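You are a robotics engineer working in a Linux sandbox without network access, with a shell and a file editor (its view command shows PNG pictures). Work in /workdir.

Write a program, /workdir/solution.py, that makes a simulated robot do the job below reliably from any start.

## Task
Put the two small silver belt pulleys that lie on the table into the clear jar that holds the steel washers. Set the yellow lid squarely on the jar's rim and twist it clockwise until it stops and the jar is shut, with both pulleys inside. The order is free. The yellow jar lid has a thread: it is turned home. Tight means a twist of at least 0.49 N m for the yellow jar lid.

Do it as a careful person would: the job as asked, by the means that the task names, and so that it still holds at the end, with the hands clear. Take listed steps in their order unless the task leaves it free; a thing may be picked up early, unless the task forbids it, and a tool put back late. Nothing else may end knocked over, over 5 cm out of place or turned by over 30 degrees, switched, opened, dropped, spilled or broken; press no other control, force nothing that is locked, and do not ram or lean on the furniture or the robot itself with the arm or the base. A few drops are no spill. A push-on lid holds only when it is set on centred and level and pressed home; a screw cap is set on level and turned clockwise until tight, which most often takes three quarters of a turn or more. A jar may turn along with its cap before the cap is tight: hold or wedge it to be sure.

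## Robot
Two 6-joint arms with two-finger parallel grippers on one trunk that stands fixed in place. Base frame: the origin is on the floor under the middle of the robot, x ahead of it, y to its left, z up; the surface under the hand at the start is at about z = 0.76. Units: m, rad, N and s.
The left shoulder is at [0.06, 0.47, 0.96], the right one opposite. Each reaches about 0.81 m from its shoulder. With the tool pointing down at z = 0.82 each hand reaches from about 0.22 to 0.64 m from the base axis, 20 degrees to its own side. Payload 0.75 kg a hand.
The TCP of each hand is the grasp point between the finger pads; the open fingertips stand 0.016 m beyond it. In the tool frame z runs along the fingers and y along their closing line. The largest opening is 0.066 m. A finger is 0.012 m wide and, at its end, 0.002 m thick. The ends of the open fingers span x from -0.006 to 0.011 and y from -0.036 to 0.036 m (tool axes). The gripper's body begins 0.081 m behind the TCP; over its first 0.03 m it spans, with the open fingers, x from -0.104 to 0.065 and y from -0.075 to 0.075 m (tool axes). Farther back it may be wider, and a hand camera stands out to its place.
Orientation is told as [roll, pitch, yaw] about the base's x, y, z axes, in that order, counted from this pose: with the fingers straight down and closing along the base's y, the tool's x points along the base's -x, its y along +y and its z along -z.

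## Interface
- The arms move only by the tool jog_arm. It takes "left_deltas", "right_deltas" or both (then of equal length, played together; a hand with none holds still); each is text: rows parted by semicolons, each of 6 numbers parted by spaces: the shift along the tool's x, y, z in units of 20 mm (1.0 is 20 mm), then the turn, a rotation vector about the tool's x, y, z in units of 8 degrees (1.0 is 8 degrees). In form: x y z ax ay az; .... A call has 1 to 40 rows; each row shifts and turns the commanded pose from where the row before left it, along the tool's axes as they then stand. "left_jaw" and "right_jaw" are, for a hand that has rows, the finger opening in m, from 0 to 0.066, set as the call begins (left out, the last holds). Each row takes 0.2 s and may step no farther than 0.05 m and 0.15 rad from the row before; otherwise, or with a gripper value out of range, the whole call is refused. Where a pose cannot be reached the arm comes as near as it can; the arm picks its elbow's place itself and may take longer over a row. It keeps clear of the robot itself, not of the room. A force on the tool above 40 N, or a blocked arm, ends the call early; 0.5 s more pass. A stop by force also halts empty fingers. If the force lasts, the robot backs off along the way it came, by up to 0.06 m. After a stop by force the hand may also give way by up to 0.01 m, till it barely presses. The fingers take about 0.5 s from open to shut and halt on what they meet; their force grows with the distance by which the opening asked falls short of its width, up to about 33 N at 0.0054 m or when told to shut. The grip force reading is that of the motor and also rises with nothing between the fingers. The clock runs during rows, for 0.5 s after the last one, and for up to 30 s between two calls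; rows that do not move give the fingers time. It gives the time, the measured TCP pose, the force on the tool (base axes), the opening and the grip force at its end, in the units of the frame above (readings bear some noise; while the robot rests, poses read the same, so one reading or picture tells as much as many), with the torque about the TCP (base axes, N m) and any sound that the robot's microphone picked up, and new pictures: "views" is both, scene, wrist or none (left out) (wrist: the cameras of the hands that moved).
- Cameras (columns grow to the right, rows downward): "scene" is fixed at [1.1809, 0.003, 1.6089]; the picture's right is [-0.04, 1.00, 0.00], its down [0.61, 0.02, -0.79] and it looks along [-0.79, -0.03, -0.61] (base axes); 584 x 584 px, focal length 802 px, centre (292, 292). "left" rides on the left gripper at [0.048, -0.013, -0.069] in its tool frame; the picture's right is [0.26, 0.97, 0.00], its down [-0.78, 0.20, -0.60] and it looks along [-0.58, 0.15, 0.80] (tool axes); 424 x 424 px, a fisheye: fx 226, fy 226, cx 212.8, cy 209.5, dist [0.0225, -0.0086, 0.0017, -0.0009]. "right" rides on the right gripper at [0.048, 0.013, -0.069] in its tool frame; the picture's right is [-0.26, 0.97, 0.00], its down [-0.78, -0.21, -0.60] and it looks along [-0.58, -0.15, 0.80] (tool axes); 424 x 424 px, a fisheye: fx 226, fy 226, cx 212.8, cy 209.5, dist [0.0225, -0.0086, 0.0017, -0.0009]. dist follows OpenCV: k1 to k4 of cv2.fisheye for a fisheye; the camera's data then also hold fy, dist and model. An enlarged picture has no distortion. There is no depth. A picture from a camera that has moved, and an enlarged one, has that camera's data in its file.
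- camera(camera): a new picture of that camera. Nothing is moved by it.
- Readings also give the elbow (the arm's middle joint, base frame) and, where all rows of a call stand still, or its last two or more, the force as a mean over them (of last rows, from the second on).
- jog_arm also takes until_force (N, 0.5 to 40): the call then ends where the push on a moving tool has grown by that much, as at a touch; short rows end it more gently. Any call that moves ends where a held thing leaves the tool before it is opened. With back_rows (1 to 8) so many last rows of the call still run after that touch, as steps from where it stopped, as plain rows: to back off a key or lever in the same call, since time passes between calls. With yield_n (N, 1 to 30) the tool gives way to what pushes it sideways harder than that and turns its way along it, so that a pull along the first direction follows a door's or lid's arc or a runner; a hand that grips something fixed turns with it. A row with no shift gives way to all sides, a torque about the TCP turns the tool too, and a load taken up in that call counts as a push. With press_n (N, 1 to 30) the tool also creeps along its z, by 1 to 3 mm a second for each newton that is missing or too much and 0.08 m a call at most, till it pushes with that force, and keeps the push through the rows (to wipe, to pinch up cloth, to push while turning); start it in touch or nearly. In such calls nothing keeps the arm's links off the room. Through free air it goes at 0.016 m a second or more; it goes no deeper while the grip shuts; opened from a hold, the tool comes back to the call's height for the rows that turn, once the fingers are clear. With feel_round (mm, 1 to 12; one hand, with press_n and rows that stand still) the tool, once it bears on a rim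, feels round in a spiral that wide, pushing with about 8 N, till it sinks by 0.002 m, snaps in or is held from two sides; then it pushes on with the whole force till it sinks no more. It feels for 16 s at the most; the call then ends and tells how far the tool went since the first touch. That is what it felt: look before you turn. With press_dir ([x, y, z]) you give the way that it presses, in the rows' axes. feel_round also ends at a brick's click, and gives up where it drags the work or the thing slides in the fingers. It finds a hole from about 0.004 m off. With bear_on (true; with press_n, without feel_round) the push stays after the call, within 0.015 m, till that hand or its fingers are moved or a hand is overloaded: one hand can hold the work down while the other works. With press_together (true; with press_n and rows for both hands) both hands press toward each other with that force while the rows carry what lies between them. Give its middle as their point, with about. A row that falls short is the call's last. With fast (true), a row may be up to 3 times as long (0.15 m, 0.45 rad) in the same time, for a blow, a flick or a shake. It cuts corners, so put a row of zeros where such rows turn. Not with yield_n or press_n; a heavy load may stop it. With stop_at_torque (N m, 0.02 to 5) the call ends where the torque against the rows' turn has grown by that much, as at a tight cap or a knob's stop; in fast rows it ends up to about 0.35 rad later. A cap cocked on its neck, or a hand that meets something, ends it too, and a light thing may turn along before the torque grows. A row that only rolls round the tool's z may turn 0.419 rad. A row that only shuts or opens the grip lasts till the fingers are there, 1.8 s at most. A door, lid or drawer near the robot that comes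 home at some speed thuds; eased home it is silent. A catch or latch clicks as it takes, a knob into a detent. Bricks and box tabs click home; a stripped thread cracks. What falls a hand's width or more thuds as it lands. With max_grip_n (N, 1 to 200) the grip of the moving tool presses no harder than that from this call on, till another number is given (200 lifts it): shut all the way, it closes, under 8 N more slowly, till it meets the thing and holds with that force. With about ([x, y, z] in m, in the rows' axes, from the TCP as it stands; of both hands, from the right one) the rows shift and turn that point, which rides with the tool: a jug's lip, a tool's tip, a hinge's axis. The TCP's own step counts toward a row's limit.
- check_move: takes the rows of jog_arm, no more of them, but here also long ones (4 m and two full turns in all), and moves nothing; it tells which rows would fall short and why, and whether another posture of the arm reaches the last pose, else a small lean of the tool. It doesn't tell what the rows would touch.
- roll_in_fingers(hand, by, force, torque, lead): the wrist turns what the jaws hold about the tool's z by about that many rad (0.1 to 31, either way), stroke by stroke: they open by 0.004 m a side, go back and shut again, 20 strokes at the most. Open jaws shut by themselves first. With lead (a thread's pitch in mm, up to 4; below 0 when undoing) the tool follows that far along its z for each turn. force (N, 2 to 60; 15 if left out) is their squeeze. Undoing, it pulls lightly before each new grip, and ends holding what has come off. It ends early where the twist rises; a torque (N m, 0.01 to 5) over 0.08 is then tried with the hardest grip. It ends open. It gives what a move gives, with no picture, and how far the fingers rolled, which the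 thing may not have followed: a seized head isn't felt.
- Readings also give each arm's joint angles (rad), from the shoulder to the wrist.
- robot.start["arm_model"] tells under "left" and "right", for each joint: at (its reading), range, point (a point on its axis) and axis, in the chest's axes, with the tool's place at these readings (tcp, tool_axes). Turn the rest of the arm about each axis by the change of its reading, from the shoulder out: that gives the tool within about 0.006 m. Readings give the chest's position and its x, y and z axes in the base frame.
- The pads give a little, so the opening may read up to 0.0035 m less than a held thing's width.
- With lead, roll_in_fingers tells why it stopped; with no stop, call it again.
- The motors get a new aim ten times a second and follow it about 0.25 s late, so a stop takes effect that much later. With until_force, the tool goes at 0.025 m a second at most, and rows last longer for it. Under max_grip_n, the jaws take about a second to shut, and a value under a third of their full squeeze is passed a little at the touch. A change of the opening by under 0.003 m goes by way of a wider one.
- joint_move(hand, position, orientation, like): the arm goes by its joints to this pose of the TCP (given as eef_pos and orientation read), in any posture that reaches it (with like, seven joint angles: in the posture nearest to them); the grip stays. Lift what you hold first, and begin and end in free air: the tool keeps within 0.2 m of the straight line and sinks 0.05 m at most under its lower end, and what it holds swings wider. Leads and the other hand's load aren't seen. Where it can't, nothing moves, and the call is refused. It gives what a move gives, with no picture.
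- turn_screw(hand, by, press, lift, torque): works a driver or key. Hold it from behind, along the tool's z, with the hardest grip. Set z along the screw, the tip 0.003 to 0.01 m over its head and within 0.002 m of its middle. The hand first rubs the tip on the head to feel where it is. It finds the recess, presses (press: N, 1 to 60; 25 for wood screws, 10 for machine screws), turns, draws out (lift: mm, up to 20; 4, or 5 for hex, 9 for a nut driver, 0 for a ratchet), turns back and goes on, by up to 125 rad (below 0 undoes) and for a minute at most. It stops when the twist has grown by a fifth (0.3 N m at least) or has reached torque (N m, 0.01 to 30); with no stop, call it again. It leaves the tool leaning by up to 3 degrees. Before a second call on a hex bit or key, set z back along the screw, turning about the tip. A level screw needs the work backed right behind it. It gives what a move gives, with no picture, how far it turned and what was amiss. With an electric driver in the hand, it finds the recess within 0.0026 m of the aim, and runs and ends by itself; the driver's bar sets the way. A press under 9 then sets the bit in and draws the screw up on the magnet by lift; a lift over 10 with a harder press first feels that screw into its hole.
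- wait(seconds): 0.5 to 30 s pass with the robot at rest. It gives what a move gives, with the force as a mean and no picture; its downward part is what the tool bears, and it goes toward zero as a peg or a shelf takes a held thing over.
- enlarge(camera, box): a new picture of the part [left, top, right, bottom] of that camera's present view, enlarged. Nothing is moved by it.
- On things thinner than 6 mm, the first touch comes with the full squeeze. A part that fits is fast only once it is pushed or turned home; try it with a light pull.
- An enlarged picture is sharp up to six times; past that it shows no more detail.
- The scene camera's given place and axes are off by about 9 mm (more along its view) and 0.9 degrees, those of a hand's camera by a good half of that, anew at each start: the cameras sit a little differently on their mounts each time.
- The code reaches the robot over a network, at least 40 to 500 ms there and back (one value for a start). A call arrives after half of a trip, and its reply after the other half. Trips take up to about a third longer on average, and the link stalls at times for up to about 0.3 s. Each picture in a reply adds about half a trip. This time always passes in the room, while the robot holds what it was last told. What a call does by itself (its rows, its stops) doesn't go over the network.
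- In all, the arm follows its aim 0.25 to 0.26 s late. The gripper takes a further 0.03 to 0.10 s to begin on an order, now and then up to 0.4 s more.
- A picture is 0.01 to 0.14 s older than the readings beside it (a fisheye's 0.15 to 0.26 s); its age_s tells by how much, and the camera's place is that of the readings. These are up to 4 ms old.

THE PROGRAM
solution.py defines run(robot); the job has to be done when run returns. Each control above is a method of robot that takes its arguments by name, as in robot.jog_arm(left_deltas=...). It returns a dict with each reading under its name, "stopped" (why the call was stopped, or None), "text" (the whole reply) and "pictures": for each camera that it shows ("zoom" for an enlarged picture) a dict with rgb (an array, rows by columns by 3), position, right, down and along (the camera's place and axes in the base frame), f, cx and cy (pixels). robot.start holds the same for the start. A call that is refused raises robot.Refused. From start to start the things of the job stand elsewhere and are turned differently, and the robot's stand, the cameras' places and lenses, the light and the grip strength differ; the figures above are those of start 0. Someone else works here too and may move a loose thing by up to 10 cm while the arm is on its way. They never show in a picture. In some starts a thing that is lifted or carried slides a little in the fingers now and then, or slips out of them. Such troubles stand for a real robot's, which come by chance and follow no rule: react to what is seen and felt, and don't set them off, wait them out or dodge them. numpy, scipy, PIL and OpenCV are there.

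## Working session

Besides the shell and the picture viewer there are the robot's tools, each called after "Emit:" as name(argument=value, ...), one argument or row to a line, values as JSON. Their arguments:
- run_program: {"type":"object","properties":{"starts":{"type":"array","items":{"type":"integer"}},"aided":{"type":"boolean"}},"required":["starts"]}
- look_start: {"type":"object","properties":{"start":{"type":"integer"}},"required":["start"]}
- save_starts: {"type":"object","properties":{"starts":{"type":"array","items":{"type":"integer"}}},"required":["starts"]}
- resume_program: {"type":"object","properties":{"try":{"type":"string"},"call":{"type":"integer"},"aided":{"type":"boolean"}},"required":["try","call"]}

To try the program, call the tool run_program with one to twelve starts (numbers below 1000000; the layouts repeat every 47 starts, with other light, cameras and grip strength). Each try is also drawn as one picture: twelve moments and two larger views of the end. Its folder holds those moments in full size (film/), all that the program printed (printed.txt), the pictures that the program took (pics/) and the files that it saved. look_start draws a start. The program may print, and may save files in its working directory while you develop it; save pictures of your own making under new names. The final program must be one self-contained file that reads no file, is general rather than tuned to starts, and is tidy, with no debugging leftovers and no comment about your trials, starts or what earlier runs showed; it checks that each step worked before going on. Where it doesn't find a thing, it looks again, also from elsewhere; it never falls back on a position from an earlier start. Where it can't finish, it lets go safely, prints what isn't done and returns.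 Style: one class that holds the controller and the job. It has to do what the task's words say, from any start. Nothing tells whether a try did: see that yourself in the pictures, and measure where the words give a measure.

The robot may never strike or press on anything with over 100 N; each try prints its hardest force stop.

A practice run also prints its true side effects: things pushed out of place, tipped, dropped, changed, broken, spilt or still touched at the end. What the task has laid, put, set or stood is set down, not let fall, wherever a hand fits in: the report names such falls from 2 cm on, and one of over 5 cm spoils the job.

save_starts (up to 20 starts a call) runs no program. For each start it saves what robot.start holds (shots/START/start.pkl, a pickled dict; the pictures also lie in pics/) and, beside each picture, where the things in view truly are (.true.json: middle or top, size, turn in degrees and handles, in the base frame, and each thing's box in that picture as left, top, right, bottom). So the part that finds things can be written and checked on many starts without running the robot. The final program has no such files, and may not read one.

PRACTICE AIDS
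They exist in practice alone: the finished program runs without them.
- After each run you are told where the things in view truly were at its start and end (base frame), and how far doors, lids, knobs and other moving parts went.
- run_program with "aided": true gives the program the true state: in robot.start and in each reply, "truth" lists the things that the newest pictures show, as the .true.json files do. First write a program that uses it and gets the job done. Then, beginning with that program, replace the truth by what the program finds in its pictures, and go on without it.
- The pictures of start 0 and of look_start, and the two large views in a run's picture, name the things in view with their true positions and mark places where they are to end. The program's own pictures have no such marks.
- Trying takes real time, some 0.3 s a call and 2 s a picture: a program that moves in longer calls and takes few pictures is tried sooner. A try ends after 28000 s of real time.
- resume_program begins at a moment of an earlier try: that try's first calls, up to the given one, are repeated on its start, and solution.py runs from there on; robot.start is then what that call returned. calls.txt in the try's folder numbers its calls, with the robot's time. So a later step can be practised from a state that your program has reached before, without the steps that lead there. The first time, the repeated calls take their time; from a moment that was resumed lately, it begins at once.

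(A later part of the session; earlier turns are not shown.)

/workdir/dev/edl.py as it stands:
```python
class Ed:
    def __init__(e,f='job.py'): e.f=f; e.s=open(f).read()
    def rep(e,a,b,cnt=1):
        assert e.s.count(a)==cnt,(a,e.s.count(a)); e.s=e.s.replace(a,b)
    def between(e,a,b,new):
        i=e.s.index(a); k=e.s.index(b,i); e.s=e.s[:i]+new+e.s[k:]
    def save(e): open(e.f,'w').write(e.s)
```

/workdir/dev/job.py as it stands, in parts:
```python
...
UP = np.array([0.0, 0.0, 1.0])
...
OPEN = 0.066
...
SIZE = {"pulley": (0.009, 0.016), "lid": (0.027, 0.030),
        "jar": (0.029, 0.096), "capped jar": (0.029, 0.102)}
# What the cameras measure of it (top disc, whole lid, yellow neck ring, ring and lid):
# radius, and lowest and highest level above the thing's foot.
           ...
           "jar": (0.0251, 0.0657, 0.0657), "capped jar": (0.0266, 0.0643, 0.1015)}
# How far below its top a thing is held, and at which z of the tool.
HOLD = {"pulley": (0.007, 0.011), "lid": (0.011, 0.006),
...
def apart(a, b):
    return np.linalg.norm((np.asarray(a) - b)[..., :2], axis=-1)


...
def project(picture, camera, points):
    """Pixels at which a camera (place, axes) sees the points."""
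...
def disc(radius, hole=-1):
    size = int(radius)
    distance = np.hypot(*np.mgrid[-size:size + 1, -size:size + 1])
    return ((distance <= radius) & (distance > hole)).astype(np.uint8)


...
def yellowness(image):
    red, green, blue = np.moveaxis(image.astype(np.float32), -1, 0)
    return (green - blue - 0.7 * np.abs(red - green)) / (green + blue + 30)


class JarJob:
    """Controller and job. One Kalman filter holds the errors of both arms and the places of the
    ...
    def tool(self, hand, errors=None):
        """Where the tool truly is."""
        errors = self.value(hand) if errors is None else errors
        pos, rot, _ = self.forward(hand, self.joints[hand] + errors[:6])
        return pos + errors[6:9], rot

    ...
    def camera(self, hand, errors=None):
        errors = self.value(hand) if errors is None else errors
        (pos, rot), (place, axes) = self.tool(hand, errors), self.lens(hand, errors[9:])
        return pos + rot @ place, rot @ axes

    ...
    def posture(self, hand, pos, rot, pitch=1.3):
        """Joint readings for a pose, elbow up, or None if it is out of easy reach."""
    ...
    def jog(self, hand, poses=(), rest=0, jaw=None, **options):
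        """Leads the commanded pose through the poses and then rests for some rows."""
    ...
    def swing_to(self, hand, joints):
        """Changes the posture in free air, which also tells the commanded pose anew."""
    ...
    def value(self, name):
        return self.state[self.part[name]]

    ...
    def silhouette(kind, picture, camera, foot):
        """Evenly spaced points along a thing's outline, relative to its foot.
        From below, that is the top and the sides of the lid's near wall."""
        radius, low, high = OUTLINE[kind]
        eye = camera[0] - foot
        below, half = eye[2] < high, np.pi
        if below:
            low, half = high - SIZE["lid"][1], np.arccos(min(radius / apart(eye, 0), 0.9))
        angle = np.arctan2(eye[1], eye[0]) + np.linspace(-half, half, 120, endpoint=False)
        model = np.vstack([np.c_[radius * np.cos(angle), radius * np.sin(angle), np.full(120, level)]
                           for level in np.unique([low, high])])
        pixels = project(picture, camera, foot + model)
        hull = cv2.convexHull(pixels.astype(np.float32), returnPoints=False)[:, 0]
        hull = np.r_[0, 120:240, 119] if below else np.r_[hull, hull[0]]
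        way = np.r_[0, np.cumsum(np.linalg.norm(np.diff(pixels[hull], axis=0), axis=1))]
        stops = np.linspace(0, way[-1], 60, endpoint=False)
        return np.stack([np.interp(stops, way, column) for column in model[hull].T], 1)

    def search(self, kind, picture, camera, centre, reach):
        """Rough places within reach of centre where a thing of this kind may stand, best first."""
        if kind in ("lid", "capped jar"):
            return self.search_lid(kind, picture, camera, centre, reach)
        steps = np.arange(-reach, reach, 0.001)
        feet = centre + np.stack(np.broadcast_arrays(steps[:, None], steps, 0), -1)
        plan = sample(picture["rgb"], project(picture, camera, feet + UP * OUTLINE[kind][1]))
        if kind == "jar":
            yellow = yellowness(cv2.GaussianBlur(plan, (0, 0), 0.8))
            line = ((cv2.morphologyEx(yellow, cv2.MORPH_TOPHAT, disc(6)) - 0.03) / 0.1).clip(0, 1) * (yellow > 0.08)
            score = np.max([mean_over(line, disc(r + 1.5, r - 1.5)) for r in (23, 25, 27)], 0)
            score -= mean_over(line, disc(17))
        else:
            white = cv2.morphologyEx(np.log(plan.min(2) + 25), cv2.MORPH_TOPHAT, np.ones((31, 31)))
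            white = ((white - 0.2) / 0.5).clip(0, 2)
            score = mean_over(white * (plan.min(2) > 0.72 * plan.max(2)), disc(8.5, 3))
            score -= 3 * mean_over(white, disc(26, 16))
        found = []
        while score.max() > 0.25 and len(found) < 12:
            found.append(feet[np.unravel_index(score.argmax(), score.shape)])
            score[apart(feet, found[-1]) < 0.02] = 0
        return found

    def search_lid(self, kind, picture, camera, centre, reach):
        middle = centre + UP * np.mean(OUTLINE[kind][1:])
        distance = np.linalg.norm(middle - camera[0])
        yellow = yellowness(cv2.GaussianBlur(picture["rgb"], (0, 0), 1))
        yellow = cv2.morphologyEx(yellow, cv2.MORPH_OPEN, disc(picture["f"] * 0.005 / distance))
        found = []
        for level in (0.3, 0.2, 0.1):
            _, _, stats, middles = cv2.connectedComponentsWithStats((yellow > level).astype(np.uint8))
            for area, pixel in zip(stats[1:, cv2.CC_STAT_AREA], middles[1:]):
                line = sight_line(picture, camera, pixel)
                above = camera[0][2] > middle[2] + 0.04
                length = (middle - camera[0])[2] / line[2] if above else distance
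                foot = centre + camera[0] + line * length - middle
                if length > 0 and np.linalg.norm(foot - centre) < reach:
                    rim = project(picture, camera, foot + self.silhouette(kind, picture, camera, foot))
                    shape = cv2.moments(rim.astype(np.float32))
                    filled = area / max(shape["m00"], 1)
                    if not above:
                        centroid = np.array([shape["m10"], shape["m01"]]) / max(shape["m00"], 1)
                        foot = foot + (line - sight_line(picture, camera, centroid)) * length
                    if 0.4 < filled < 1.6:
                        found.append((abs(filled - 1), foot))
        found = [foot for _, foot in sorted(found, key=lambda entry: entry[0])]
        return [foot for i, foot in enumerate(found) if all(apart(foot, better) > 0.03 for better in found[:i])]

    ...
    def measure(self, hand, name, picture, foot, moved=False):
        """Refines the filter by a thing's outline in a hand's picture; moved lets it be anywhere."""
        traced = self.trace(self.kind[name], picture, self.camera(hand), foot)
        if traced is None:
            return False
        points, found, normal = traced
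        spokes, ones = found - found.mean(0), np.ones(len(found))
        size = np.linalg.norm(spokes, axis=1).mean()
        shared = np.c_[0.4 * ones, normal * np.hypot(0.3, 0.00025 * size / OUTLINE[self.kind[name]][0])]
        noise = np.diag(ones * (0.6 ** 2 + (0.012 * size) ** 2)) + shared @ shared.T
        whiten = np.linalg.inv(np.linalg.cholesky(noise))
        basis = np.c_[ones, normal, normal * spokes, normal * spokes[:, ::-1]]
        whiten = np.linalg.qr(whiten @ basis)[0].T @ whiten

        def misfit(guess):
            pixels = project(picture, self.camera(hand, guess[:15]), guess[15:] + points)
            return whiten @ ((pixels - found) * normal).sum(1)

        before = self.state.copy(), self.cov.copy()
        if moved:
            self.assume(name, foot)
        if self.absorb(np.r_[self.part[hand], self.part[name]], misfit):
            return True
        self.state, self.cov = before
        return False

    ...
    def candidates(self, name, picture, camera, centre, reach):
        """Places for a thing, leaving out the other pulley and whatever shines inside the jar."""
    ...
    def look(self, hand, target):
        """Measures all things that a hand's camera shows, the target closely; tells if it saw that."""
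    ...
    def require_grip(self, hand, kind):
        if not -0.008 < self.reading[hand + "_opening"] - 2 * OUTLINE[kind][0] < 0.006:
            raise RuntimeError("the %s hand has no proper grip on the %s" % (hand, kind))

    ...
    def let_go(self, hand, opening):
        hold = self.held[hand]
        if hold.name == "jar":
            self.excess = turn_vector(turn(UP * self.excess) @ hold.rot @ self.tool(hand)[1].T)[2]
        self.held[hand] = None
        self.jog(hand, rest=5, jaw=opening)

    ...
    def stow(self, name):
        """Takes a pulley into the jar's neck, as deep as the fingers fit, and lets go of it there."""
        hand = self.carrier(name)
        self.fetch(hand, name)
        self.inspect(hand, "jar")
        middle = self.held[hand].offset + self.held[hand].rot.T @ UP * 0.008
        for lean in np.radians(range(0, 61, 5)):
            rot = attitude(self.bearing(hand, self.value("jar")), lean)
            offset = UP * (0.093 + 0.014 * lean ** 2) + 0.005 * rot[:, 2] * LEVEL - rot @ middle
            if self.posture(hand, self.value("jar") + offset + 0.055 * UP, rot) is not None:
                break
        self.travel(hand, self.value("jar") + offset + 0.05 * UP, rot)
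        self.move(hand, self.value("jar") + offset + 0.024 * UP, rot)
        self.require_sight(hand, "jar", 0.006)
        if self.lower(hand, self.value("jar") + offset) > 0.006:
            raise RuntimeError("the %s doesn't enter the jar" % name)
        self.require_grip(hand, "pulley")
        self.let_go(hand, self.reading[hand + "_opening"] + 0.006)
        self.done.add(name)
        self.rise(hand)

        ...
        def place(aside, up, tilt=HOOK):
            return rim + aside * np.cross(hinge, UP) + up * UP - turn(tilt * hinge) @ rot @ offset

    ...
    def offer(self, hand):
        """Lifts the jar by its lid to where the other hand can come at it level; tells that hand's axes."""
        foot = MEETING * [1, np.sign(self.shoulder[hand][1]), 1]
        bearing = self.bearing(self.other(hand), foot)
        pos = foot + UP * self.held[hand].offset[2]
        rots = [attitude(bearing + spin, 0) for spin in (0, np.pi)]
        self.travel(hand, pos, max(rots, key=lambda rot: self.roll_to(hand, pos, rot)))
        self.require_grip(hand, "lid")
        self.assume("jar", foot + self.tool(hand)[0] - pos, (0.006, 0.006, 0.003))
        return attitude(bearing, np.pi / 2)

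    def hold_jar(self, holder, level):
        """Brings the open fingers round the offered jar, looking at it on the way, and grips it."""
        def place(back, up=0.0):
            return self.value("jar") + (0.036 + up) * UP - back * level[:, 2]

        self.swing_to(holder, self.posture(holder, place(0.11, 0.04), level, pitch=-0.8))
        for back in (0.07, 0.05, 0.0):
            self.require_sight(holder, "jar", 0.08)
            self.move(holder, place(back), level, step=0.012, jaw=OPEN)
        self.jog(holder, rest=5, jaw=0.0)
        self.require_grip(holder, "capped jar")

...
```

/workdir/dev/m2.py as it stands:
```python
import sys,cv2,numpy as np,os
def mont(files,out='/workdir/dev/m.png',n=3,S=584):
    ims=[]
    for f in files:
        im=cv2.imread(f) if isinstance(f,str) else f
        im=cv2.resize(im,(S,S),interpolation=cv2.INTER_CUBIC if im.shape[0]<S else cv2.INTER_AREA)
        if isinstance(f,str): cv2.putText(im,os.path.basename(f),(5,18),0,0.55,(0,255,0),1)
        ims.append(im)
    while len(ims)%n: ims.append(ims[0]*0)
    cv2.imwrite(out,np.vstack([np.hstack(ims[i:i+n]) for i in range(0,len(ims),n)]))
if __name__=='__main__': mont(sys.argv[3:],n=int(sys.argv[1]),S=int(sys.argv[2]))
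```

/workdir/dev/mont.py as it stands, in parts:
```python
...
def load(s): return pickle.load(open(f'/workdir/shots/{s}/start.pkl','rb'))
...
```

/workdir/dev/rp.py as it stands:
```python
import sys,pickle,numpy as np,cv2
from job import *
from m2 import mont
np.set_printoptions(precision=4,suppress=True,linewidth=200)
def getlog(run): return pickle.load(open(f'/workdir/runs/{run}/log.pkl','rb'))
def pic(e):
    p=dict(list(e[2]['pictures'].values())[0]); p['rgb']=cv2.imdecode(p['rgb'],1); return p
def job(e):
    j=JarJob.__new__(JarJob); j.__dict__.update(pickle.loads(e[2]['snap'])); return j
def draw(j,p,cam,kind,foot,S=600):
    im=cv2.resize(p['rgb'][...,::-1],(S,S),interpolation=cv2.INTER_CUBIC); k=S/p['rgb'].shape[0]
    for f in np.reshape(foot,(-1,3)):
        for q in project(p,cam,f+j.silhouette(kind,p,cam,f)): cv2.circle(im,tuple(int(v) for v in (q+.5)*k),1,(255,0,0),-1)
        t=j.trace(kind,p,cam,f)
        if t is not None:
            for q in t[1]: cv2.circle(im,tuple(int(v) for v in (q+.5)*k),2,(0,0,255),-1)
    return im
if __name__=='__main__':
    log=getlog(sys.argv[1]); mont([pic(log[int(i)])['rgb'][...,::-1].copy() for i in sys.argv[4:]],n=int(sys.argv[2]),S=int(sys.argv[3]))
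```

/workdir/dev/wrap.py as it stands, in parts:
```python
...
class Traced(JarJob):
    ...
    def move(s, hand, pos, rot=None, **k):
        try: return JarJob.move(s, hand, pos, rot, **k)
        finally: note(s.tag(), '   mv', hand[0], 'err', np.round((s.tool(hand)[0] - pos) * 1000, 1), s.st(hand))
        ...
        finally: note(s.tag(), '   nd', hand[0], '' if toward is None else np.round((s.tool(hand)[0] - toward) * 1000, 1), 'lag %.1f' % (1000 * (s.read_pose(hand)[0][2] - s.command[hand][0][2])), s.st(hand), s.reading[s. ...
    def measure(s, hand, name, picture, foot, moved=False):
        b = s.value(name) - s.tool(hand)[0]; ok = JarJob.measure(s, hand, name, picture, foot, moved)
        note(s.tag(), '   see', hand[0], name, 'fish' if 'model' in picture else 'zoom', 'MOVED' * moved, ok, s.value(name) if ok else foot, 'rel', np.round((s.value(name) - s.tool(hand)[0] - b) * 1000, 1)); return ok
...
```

```bash
cd /workdir/dev && cat > ed8.py <<'EOF'
from edl import Ed
e=Ed()
e.between('# What the cameras measure of it','# How far below its top','''# What the cameras measure of it (top disc, whole lid, yellow neck ring, ring and lid), as level
# circles from the lowest up: radius, and height above the thing's foot.
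OUTLINE = {"pulley": [(0.00907, 0.016)], "lid": [(0.0266, 0.0002), (0.0266, 0.0296)],
           "jar": [(0.0251, 0.0657)], "capped jar": [(0.026, 0.0645), (0.0266, 0.0715), (0.0266, 0.1008)]}
''')
e.between('        radius, low, high = OUTLINE[kind]','        pixels = project(picture, camera, foot + model)','''        circles, eye = OUTLINE[kind], camera[0] - foot
        below, half = eye[2] < circles[-1][1], np.pi
        if below:
            circles, half = circles[-2:], np.arccos(min(circles[-1][0] / apart(eye, 0), 0.9))
        angle = np.arctan2(eye[1], eye[0]) + np.linspace(-half, half, 120, endpoint=False)
        model = np.vstack([np.c_[radius * np.cos(angle), radius * np.sin(angle), np.full(120, level)]
                           for radius, level in circles])
''')
e.rep('feet + UP * OUTLINE[kind][1]','feet + UP * OUTLINE[kind][0][1]')
e.rep('UP * np.mean(OUTLINE[kind][1:])','UP * (OUTLINE[kind][0][1] + OUTLINE[kind][-1][1]) / 2')
e.rep('size / OUTLINE[self.kind[name]][0])]','size / SIZE[self.kind[name]][0])]')
e.rep('2 * OUTLINE[kind][0] <','2 * OUTLINE[kind][-1][0] <')
e.rep('''        yellow = cv2.morphologyEx(yellow, cv2.MORPH_OPEN, disc(picture["f"] * 0.005 / distance))
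''','''        for operation, radius in ((cv2.MORPH_CLOSE, 0.003), (cv2.MORPH_OPEN, 0.005)):
            yellow = cv2.morphologyEx(yellow, operation, disc(picture["f"] * radius / distance))
''')
e.rep('''        noise = np.diag(ones * (0.6 ** 2 + (0.012 * size) ** 2)) + shared @ shared.T
        whiten = np.linalg.inv(np.linalg.cholesky(noise))
        basis = np.c_[ones, normal, normal * spokes, normal * spokes[:, ::-1]]
''','''        basis = np.c_[ones, normal, normal * spokes, normal * spokes[:, ::-1]]
        if self.kind[name] == "capped jar":
            shared = np.c_[shared, 0.025 * basis[:, 3:]]
        noise = np.diag(ones * (0.6 ** 2 + (0.012 * size) ** 2)) + shared @ shared.T
        whiten = np.linalg.inv(np.linalg.cholesky(noise))
''')
e.rep('''            offset = UP * (0.093 + 0.014 * lean ** 2)''','''            offset = UP * (0.095 + 0.012 * lean ** 2)''')
e.rep('''        self.let_go(hand, self.reading[hand + "_opening"] + 0.006)
        self.done.add(name)
''','''        for jaw in (self.reading[hand + "_opening"] + 0.006, 0.004):
            self.jog(hand, rest=5, jaw=jaw)
        if self.reading[hand + "_opening"] > 0.008:
            raise RuntimeError("the %s sticks in the fingers" % name)
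        self.held[hand] = None
        self.done.add(name)
''')
e.rep('''lets go of it there."""''','''lets go of it there.
        The fingers shut again before they leave, or they would wedge in the neck."""''')
e.between('        self.swing_to(holder, self.posture(holder, place(0.11','        self.jog(holder, rest=5, jaw=0.0)\n        self.require_grip(holder, "capped','''        for back, up in ((0.11, 0.04), (0.09, 0.07), (0.14, 0.06)):
            self.swing_to(holder, self.posture(holder, place(back, up), level, pitch=-0.8))
            if self.look(holder, "jar"):
                break
        else:
            raise RuntimeError("the %s hand doesn't see the jar" % holder)
        for back in (0.075, 0.05):
            self.move(holder, place(back), level, step=0.012, jaw=OPEN)
            self.look(holder, "jar")
        self.move(holder, place(0), level, step=0.012)
''')
e.rep('(0.006, 0.006, 0.003))\n        return attitude','(0.008, 0.008, 0.005))\n        return attitude')
e.save()
e=Ed('wrap.py')
e.rep("    def measure(s, hand","    def look(s, hand, target):\n        s.target = target\n        try: return JarJob.look(s, hand, target)\n        finally: s.target = None\n    def measure(s, hand")
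e.save()
EOF
python3 ed8.py && cat > t_side.py <<'EOF'
import glob,os
from rp import *
if not os.path.exists('side.pkl') or 'new' in sys.argv:
    D=[]
    for f in sorted(glob.glob('../runs/0[1-9]*/log.pkl')):
        r=f.split('/')[2]
        if int(r[:3])<18: continue
        log=getlog(r); n=0
        for i,e in enumerate(log[:-1]):
            if e[0]=='camera' and e[1]['camera']!='scene' and list(e[2]['pictures'].values())[0]['along'][2]>0.3 and n<3:
                D.append((r,i,e,log[i+1])); n+=1
    pickle.dump(D,open('side.pkl','wb'))
D=pickle.load(open('side.pkl','rb')); ims=[]
for r,i,e,z in D:
    h=e[1]['camera']; j=job(e); p=pic(e); cam=j.camera(h); c=j.candidates('jar',p,cam,j.value('jar'),0.14); o=[]
    for q in ([p,pic(z)] if z[0]=='enlarge' else [p]) if c else []:
        j=job(e); b=j.tool(h)[1].T@(j.value('jar')-j.tool(h)[0]); ok=j.measure(h,'jar',q,c[0]); o+=[ok,(1000*j.tool(h)[1].T@(j.value('jar')-j.tool(h)[0])).round(1)]
    j=job(e); print(r,i,h[0],len(c),(1000*j.tool(h)[1].T@((c or [j.value('jar')])[0]-j.tool(h)[0])).round(),*o)
    ims.append(draw(j,q if c else p,cam,'capped jar',(c or [j.value('jar')])[0],300))
mont(ims,n=8,S=240)
EOF
python3 t_side.py
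```

```text
018_start3 172 r 1 [ 41. -37.  71.] True [ 32.8 -39.1  83.9] True [ 33.7 -38.2  82.4]
018_start3 235 r 1 [ 43. -40.  72.] True [ 34.4 -41.   84.2] True [ 34.4 -41.5  83.6]
018_start3 343 r 1 [ 43. -40.  72.] True [ 37.  -42.2  82.6] True [ 35.7 -42.   83.5]
019_start22 173 l 1 [ 72.   7. 117.] True [ 70.7  12.2 113.4] True [ 70.1  13.1 115.3]
019_start22 176 l 1 [30. -3. 69.] True [32.6 -2.6 68.8] True [32.8 -2.3 68.1]
019_start22 179 l 1 [31. -0. 49.] True [33.5  0.7 48.9] True [33.6  1.  48.7]
022_start12 283 l 1 [ 61.  -1. 115.] True [ 61.4  -1.2 111.5] True [ 58.4   1.2 116.5]
022_start12 326 l 1 [ 62.  -0. 115.] True [ 62.4  -0.4 112.7] True [ 60.2   0.8 116.2]
022_start12 370 l 1 [ 63.   1. 115.] True [ 63.2   1.  112. ] True [ 60.7   2.6 115.4]
022_start14 208 r 1 [ 61.  -9. 113.] True [ 60.9  -5.1 114. ] True [ 59.5  -4.5 114.4]
022_start14 211 r 1 [31.  1. 70.] True [32.6  1.6 69.6] True [32.3  1.5 68.9]
022_start14 214 r 2 [32. -2. 49.] True [33.8 -1.  49.8] True [33.7 -1.4 49.9]
022_start2 200 r 1 [ 69.  10. 117.] True [ 67.7  11.5 117. ] True [ 66.4  10.7 118.8]
022_start2 203 r 1 [33. -1. 69.] True [34.9 -0.8 69.2] True [34.8 -1.4 68.9]
022_start2 206 r 1 [32.  1. 50.] True [34.3  0.2 50.8] True [34.2  0.1 50.6]
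022_start24 180 r 1 [ 60.  10. 114.] True [ 55.3   5.5 124.6] True [ 47.4   2.7 138.4]
022_start24 225 r 1 [ 62.  10. 115.] True [ 54.2   7.  129.3] True [ 57.6   6.2 125.5]
022_start24 270 r 1 [ 62.  10. 115.] True [ 53.8   7.  129.4] True [ 56.7   6.7 125.6]
022_start27 283 l 1 [ 61.  -3. 113.] True [ 62.   -4.2 109.4] True [ 59.1  -2.3 113.7]
022_start27 327 l 1 [ 72.  -3. 118.] True [ 71.6  -3.2 116.4] True [ 70.1  -2.2 118.6]
022_start27 330 l 1 [32. -3. 70.] True [33.9 -0.4 70.8] True [33.9 -0.4 71. ]
022_start31 240 r 1 [ 65.   0. 116.] True [ 64.    1.2 114.2] True [ 63.6   0.6 114.5]
022_start31 243 r 1 [34. -1. 69.] True [34.9 -0.6 69.5] True [34.9 -0.7 69.1]
022_start31 246 r 1 [33. -0. 49.] True [34.7 -0.7 49.5] True [34.7 -0.7 49.3]
022_start32 209 r 1 [ 75.  28. 118.] True [ 76.7  23.  109.4] True [ 77.2  22.6 108.1]
022_start32 212 r 1 [32. -0. 70.] True [34.3 -0.5 69.8] True [34.6 -0.4 69.3]
022_start32 215 r 1 [33. -1. 50.] True [34.8 -0.9 50.3] True [34.5 -1.3 49.9]
022_start46 250 r 1 [ 63.   3. 116.] True [ 57.8   0.5 125.2] True [ 60.4   0.8 120.1]
022_start46 253 r 2 [28.  4. 69.] False [32.7  0.8 70.8] False [32.7  0.8 70.8]
022_start46 297 r 1 [ 66.   1. 117.] True [ 61.3  -0.6 124.9] True [ 60.4  -2.1 126. ]
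022_start8 230 r 1 [ 58.  25. 114.] False [ 63.8   3.2 116. ]
022_start8 273 r 0 [ 64.   2. 116.]
022_start8 349 r 0 [ 63.   2. 116.]
```

View /workdir/dev/m.png

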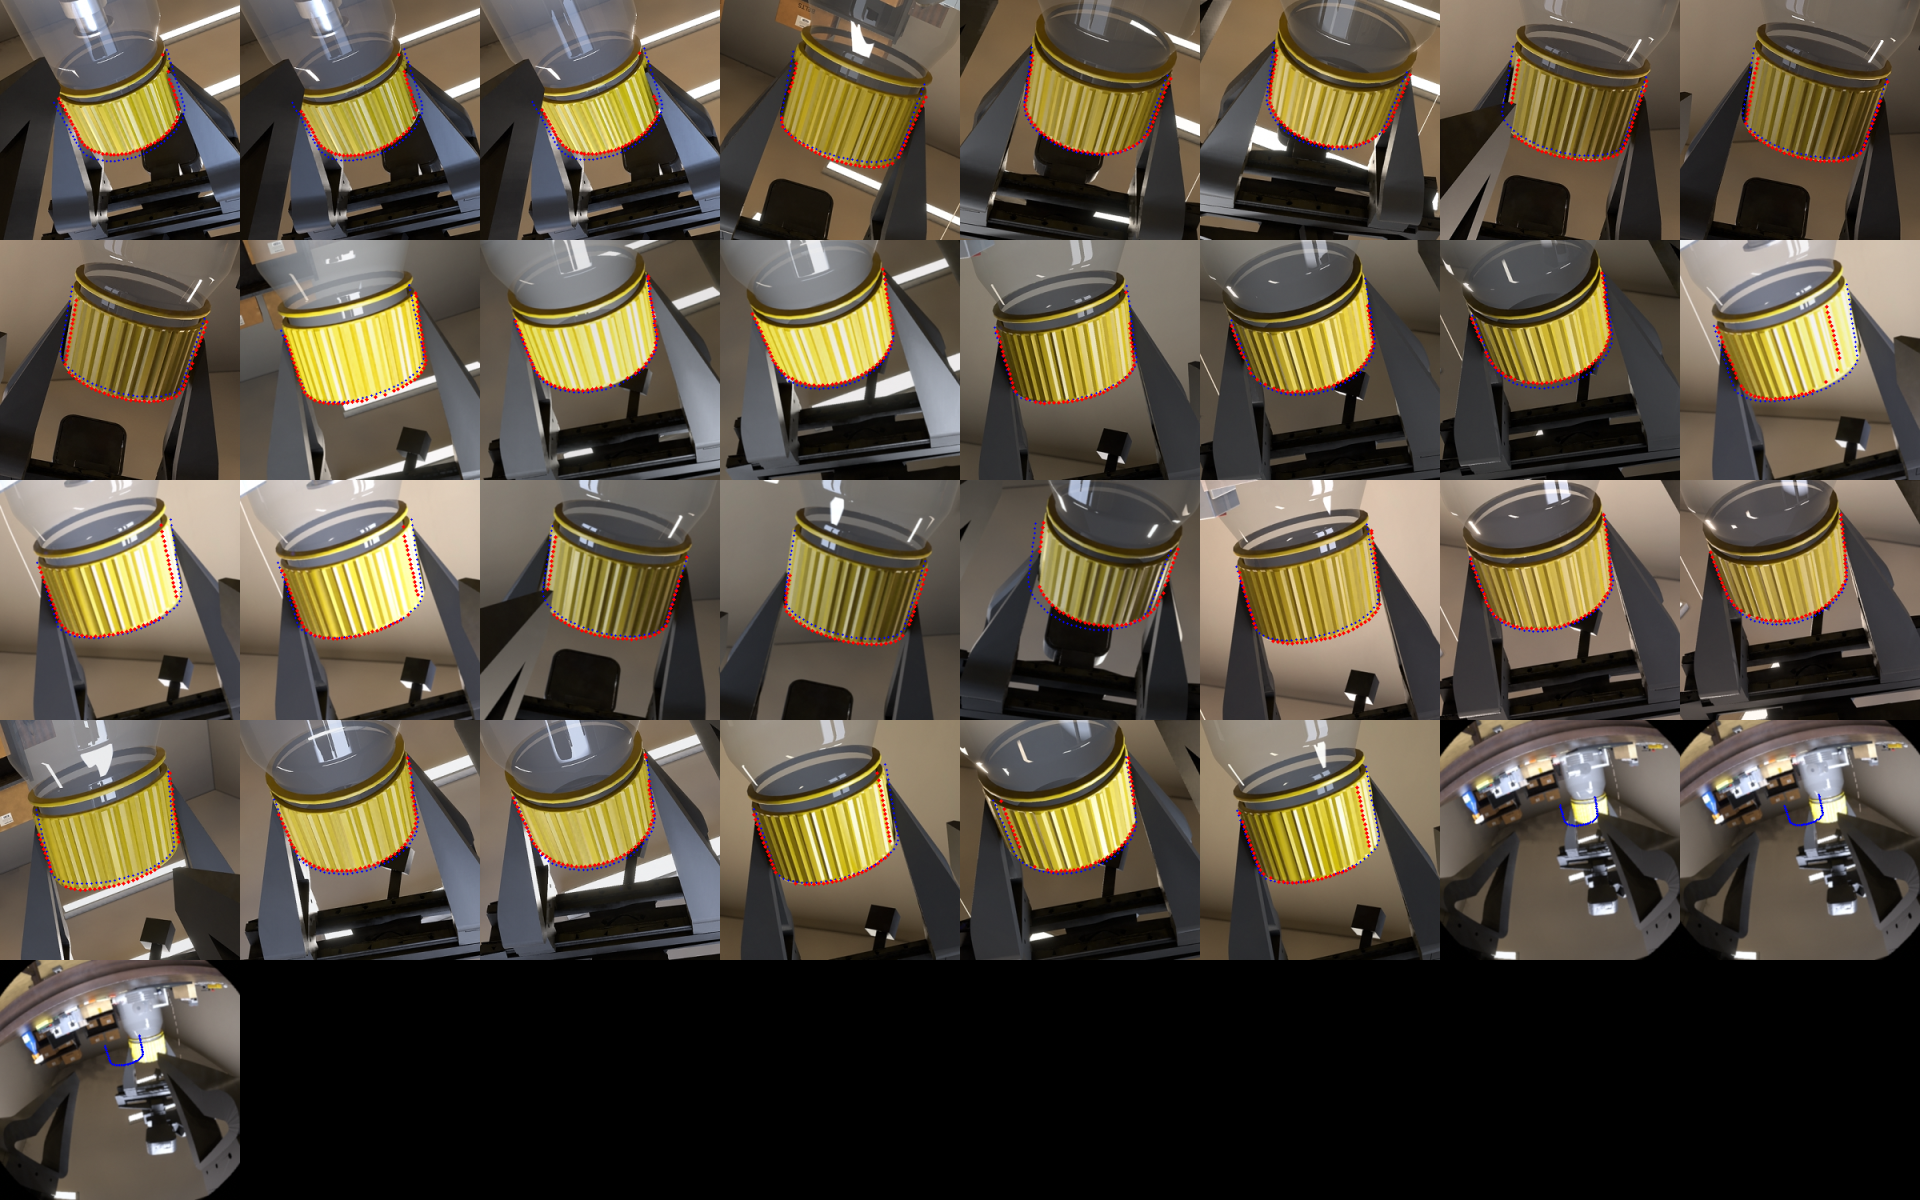

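```bash
cd /workdir/dev && cat > t1.py <<'EOF'
from rp import *
D=pickle.load(open('side.pkl','rb'))
p=pic(D[-1][2]); print(p['rgb'][160,226:308:3].tolist()); print(p['rgb'][170:195:2,262].tolist())
p=pic(D[15][3]); print(p['rgb'][190,250:330:3].tolist())
EOF
python3 t1.py; cat > ed9.py <<'EOF'
from edl import Ed
e=Ed()
e.rep('''    return (green - blue - 0.7 * np.abs(red - green)) / (green + blue + 30)''','''    return (green - blue - 0.7 * np.abs(red - green)) / (330 - np.abs(green + blue - 300))''')
e.rep('from scipy.ndimage import gaussian_filter1d','from scipy.ndimage import gaussian_filter1d, grey_closing')
e.rep('''                inside, outside = (np.roll(yellowness(colours), steps, 1) for steps in (18, -18))
                response *= (3 - 4 * outside / np.maximum(inside, 0.05)).clip(0, 1)
''','''                yellow = grey_closing(gaussian_filter1d(yellowness(colours), 4), (1, int(size) + 1))
                inside, outside = (np.roll(yellow, steps, 1) for steps in (18, -18))
                response *= (3 - 4 * outside / inside.clip(0.05, 0.28)).clip(0, 1)
''')
e.save()
EOF
python3 ed9.py; python3 t_side.py | grep -E "start(12|24|46|8|27)"
```

```text
[[72, 69, 66], [80, 79, 75], [167, 166, 85], [255, 255, 150], [254, 254, 168], [255, 254, 187], [255, 255, 208], [255, 255, 212], [254, 254, 202], [255, 255, 250], [255, 254, 225], [255, 255, 230], [253, 254, 218], [255, 255, 241], [253, 254, 217], [255, 255, 241], [253, 253, 223], [255, 255, 231], [253, 254, 231], [254, 254, 225], [255, 255, 216], [255, 255, 214], [223, 219, 151], [111, 110, 102], [122, 123, 134], [122, 126, 137], [103, 103, 106], [74, 66, 56]]
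[[255, 255, 220], [255, 255, 215], [255, 255, 208], [255, 255, 199], [255, 255, 200], [193, 190, 149], [98, 87, 62], [96, 83, 61], [93, 80, 60], [93, 80, 62], [92, 81, 63], [92, 80, 65], [92, 78, 65]]
[[246, 243, 232], [232, 218, 120], [237, 221, 84], [242, 233, 170], [244, 243, 227], [240, 238, 189], [247, 243, 223], [234, 221, 103], [239, 225, 81], [244, 238, 149], [244, 243, 219], [243, 242, 209], [241, 237, 142], [244, 238, 125], [243, 240, 145], [244, 242, 178], [244, 243, 186], [243, 242, 160], [243, 240, 132], [245, 243, 201], [245, 242, 239], [234, 227, 160], [114, 103, 42], [143, 130, 108], [185, 170, 150], [154, 143, 130], [67, 65, 64]]
022_start12 283 l 1 [ 61.  -1. 115.] True [ 61.4  -1.2 111.5] True [ 57.6   1.3 117.6]
022_start12 326 l 1 [ 62.  -0. 115.] True [ 62.4  -0.4 112.7] True [ 59.1   0.9 117.8]
022_start12 370 l 1 [ 63.   1. 115.] True [ 63.2   1.  112. ] True [ 59.8   2.7 116.6]
022_start24 180 r 1 [ 61.  11. 115.] True [ 55.3   5.7 124.7] True [ 60.1   7.  115.3]
022_start24 225 r 1 [ 62.  10. 115.] True [ 54.3   7.5 129.2] True [ 62.7   7.3 114.3]
022_start24 270 r 1 [ 62.  11. 115.] True [ 54.3   8.1 128.5] True [ 62.2   7.7 114.2]
022_start27 283 l 1 [ 61.  -3. 113.] True [ 62.   -4.2 109.3] True [ 58.2  -2.2 114.8]
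022_start27 327 l 1 [ 72.  -3. 118.] True [ 71.6  -3.2 116.4] True [ 72.4  -3.2 114.4]
022_start27 330 l 1 [32. -3. 70.] True [33.9 -0.4 70.8] True [33.9 -0.4 71. ]
022_start46 250 r 1 [ 63.   3. 116.] True [ 63.6   4.3 115.5] True [ 63.3   2.3 115.2]
022_start46 253 r 2 [28.  4. 69.] False [32.7  0.8 70.8] False [32.7  0.8 70.8]
022_start46 297 r 1 [ 66.   2. 117.] True [ 65.8   3.2 116.9] True [ 65.8   1.3 116.1]
022_start8 230 r 1 [ 58.  40. 113.] True [ 57.9  40.3 113.2]
022_start8 273 r 1 [ 60.  38. 114.] True [ 60.9  37.4 109.9]
022_start8 349 r 1 [ 60.  38. 115.] True [ 60.7  34.6 113.7]
```

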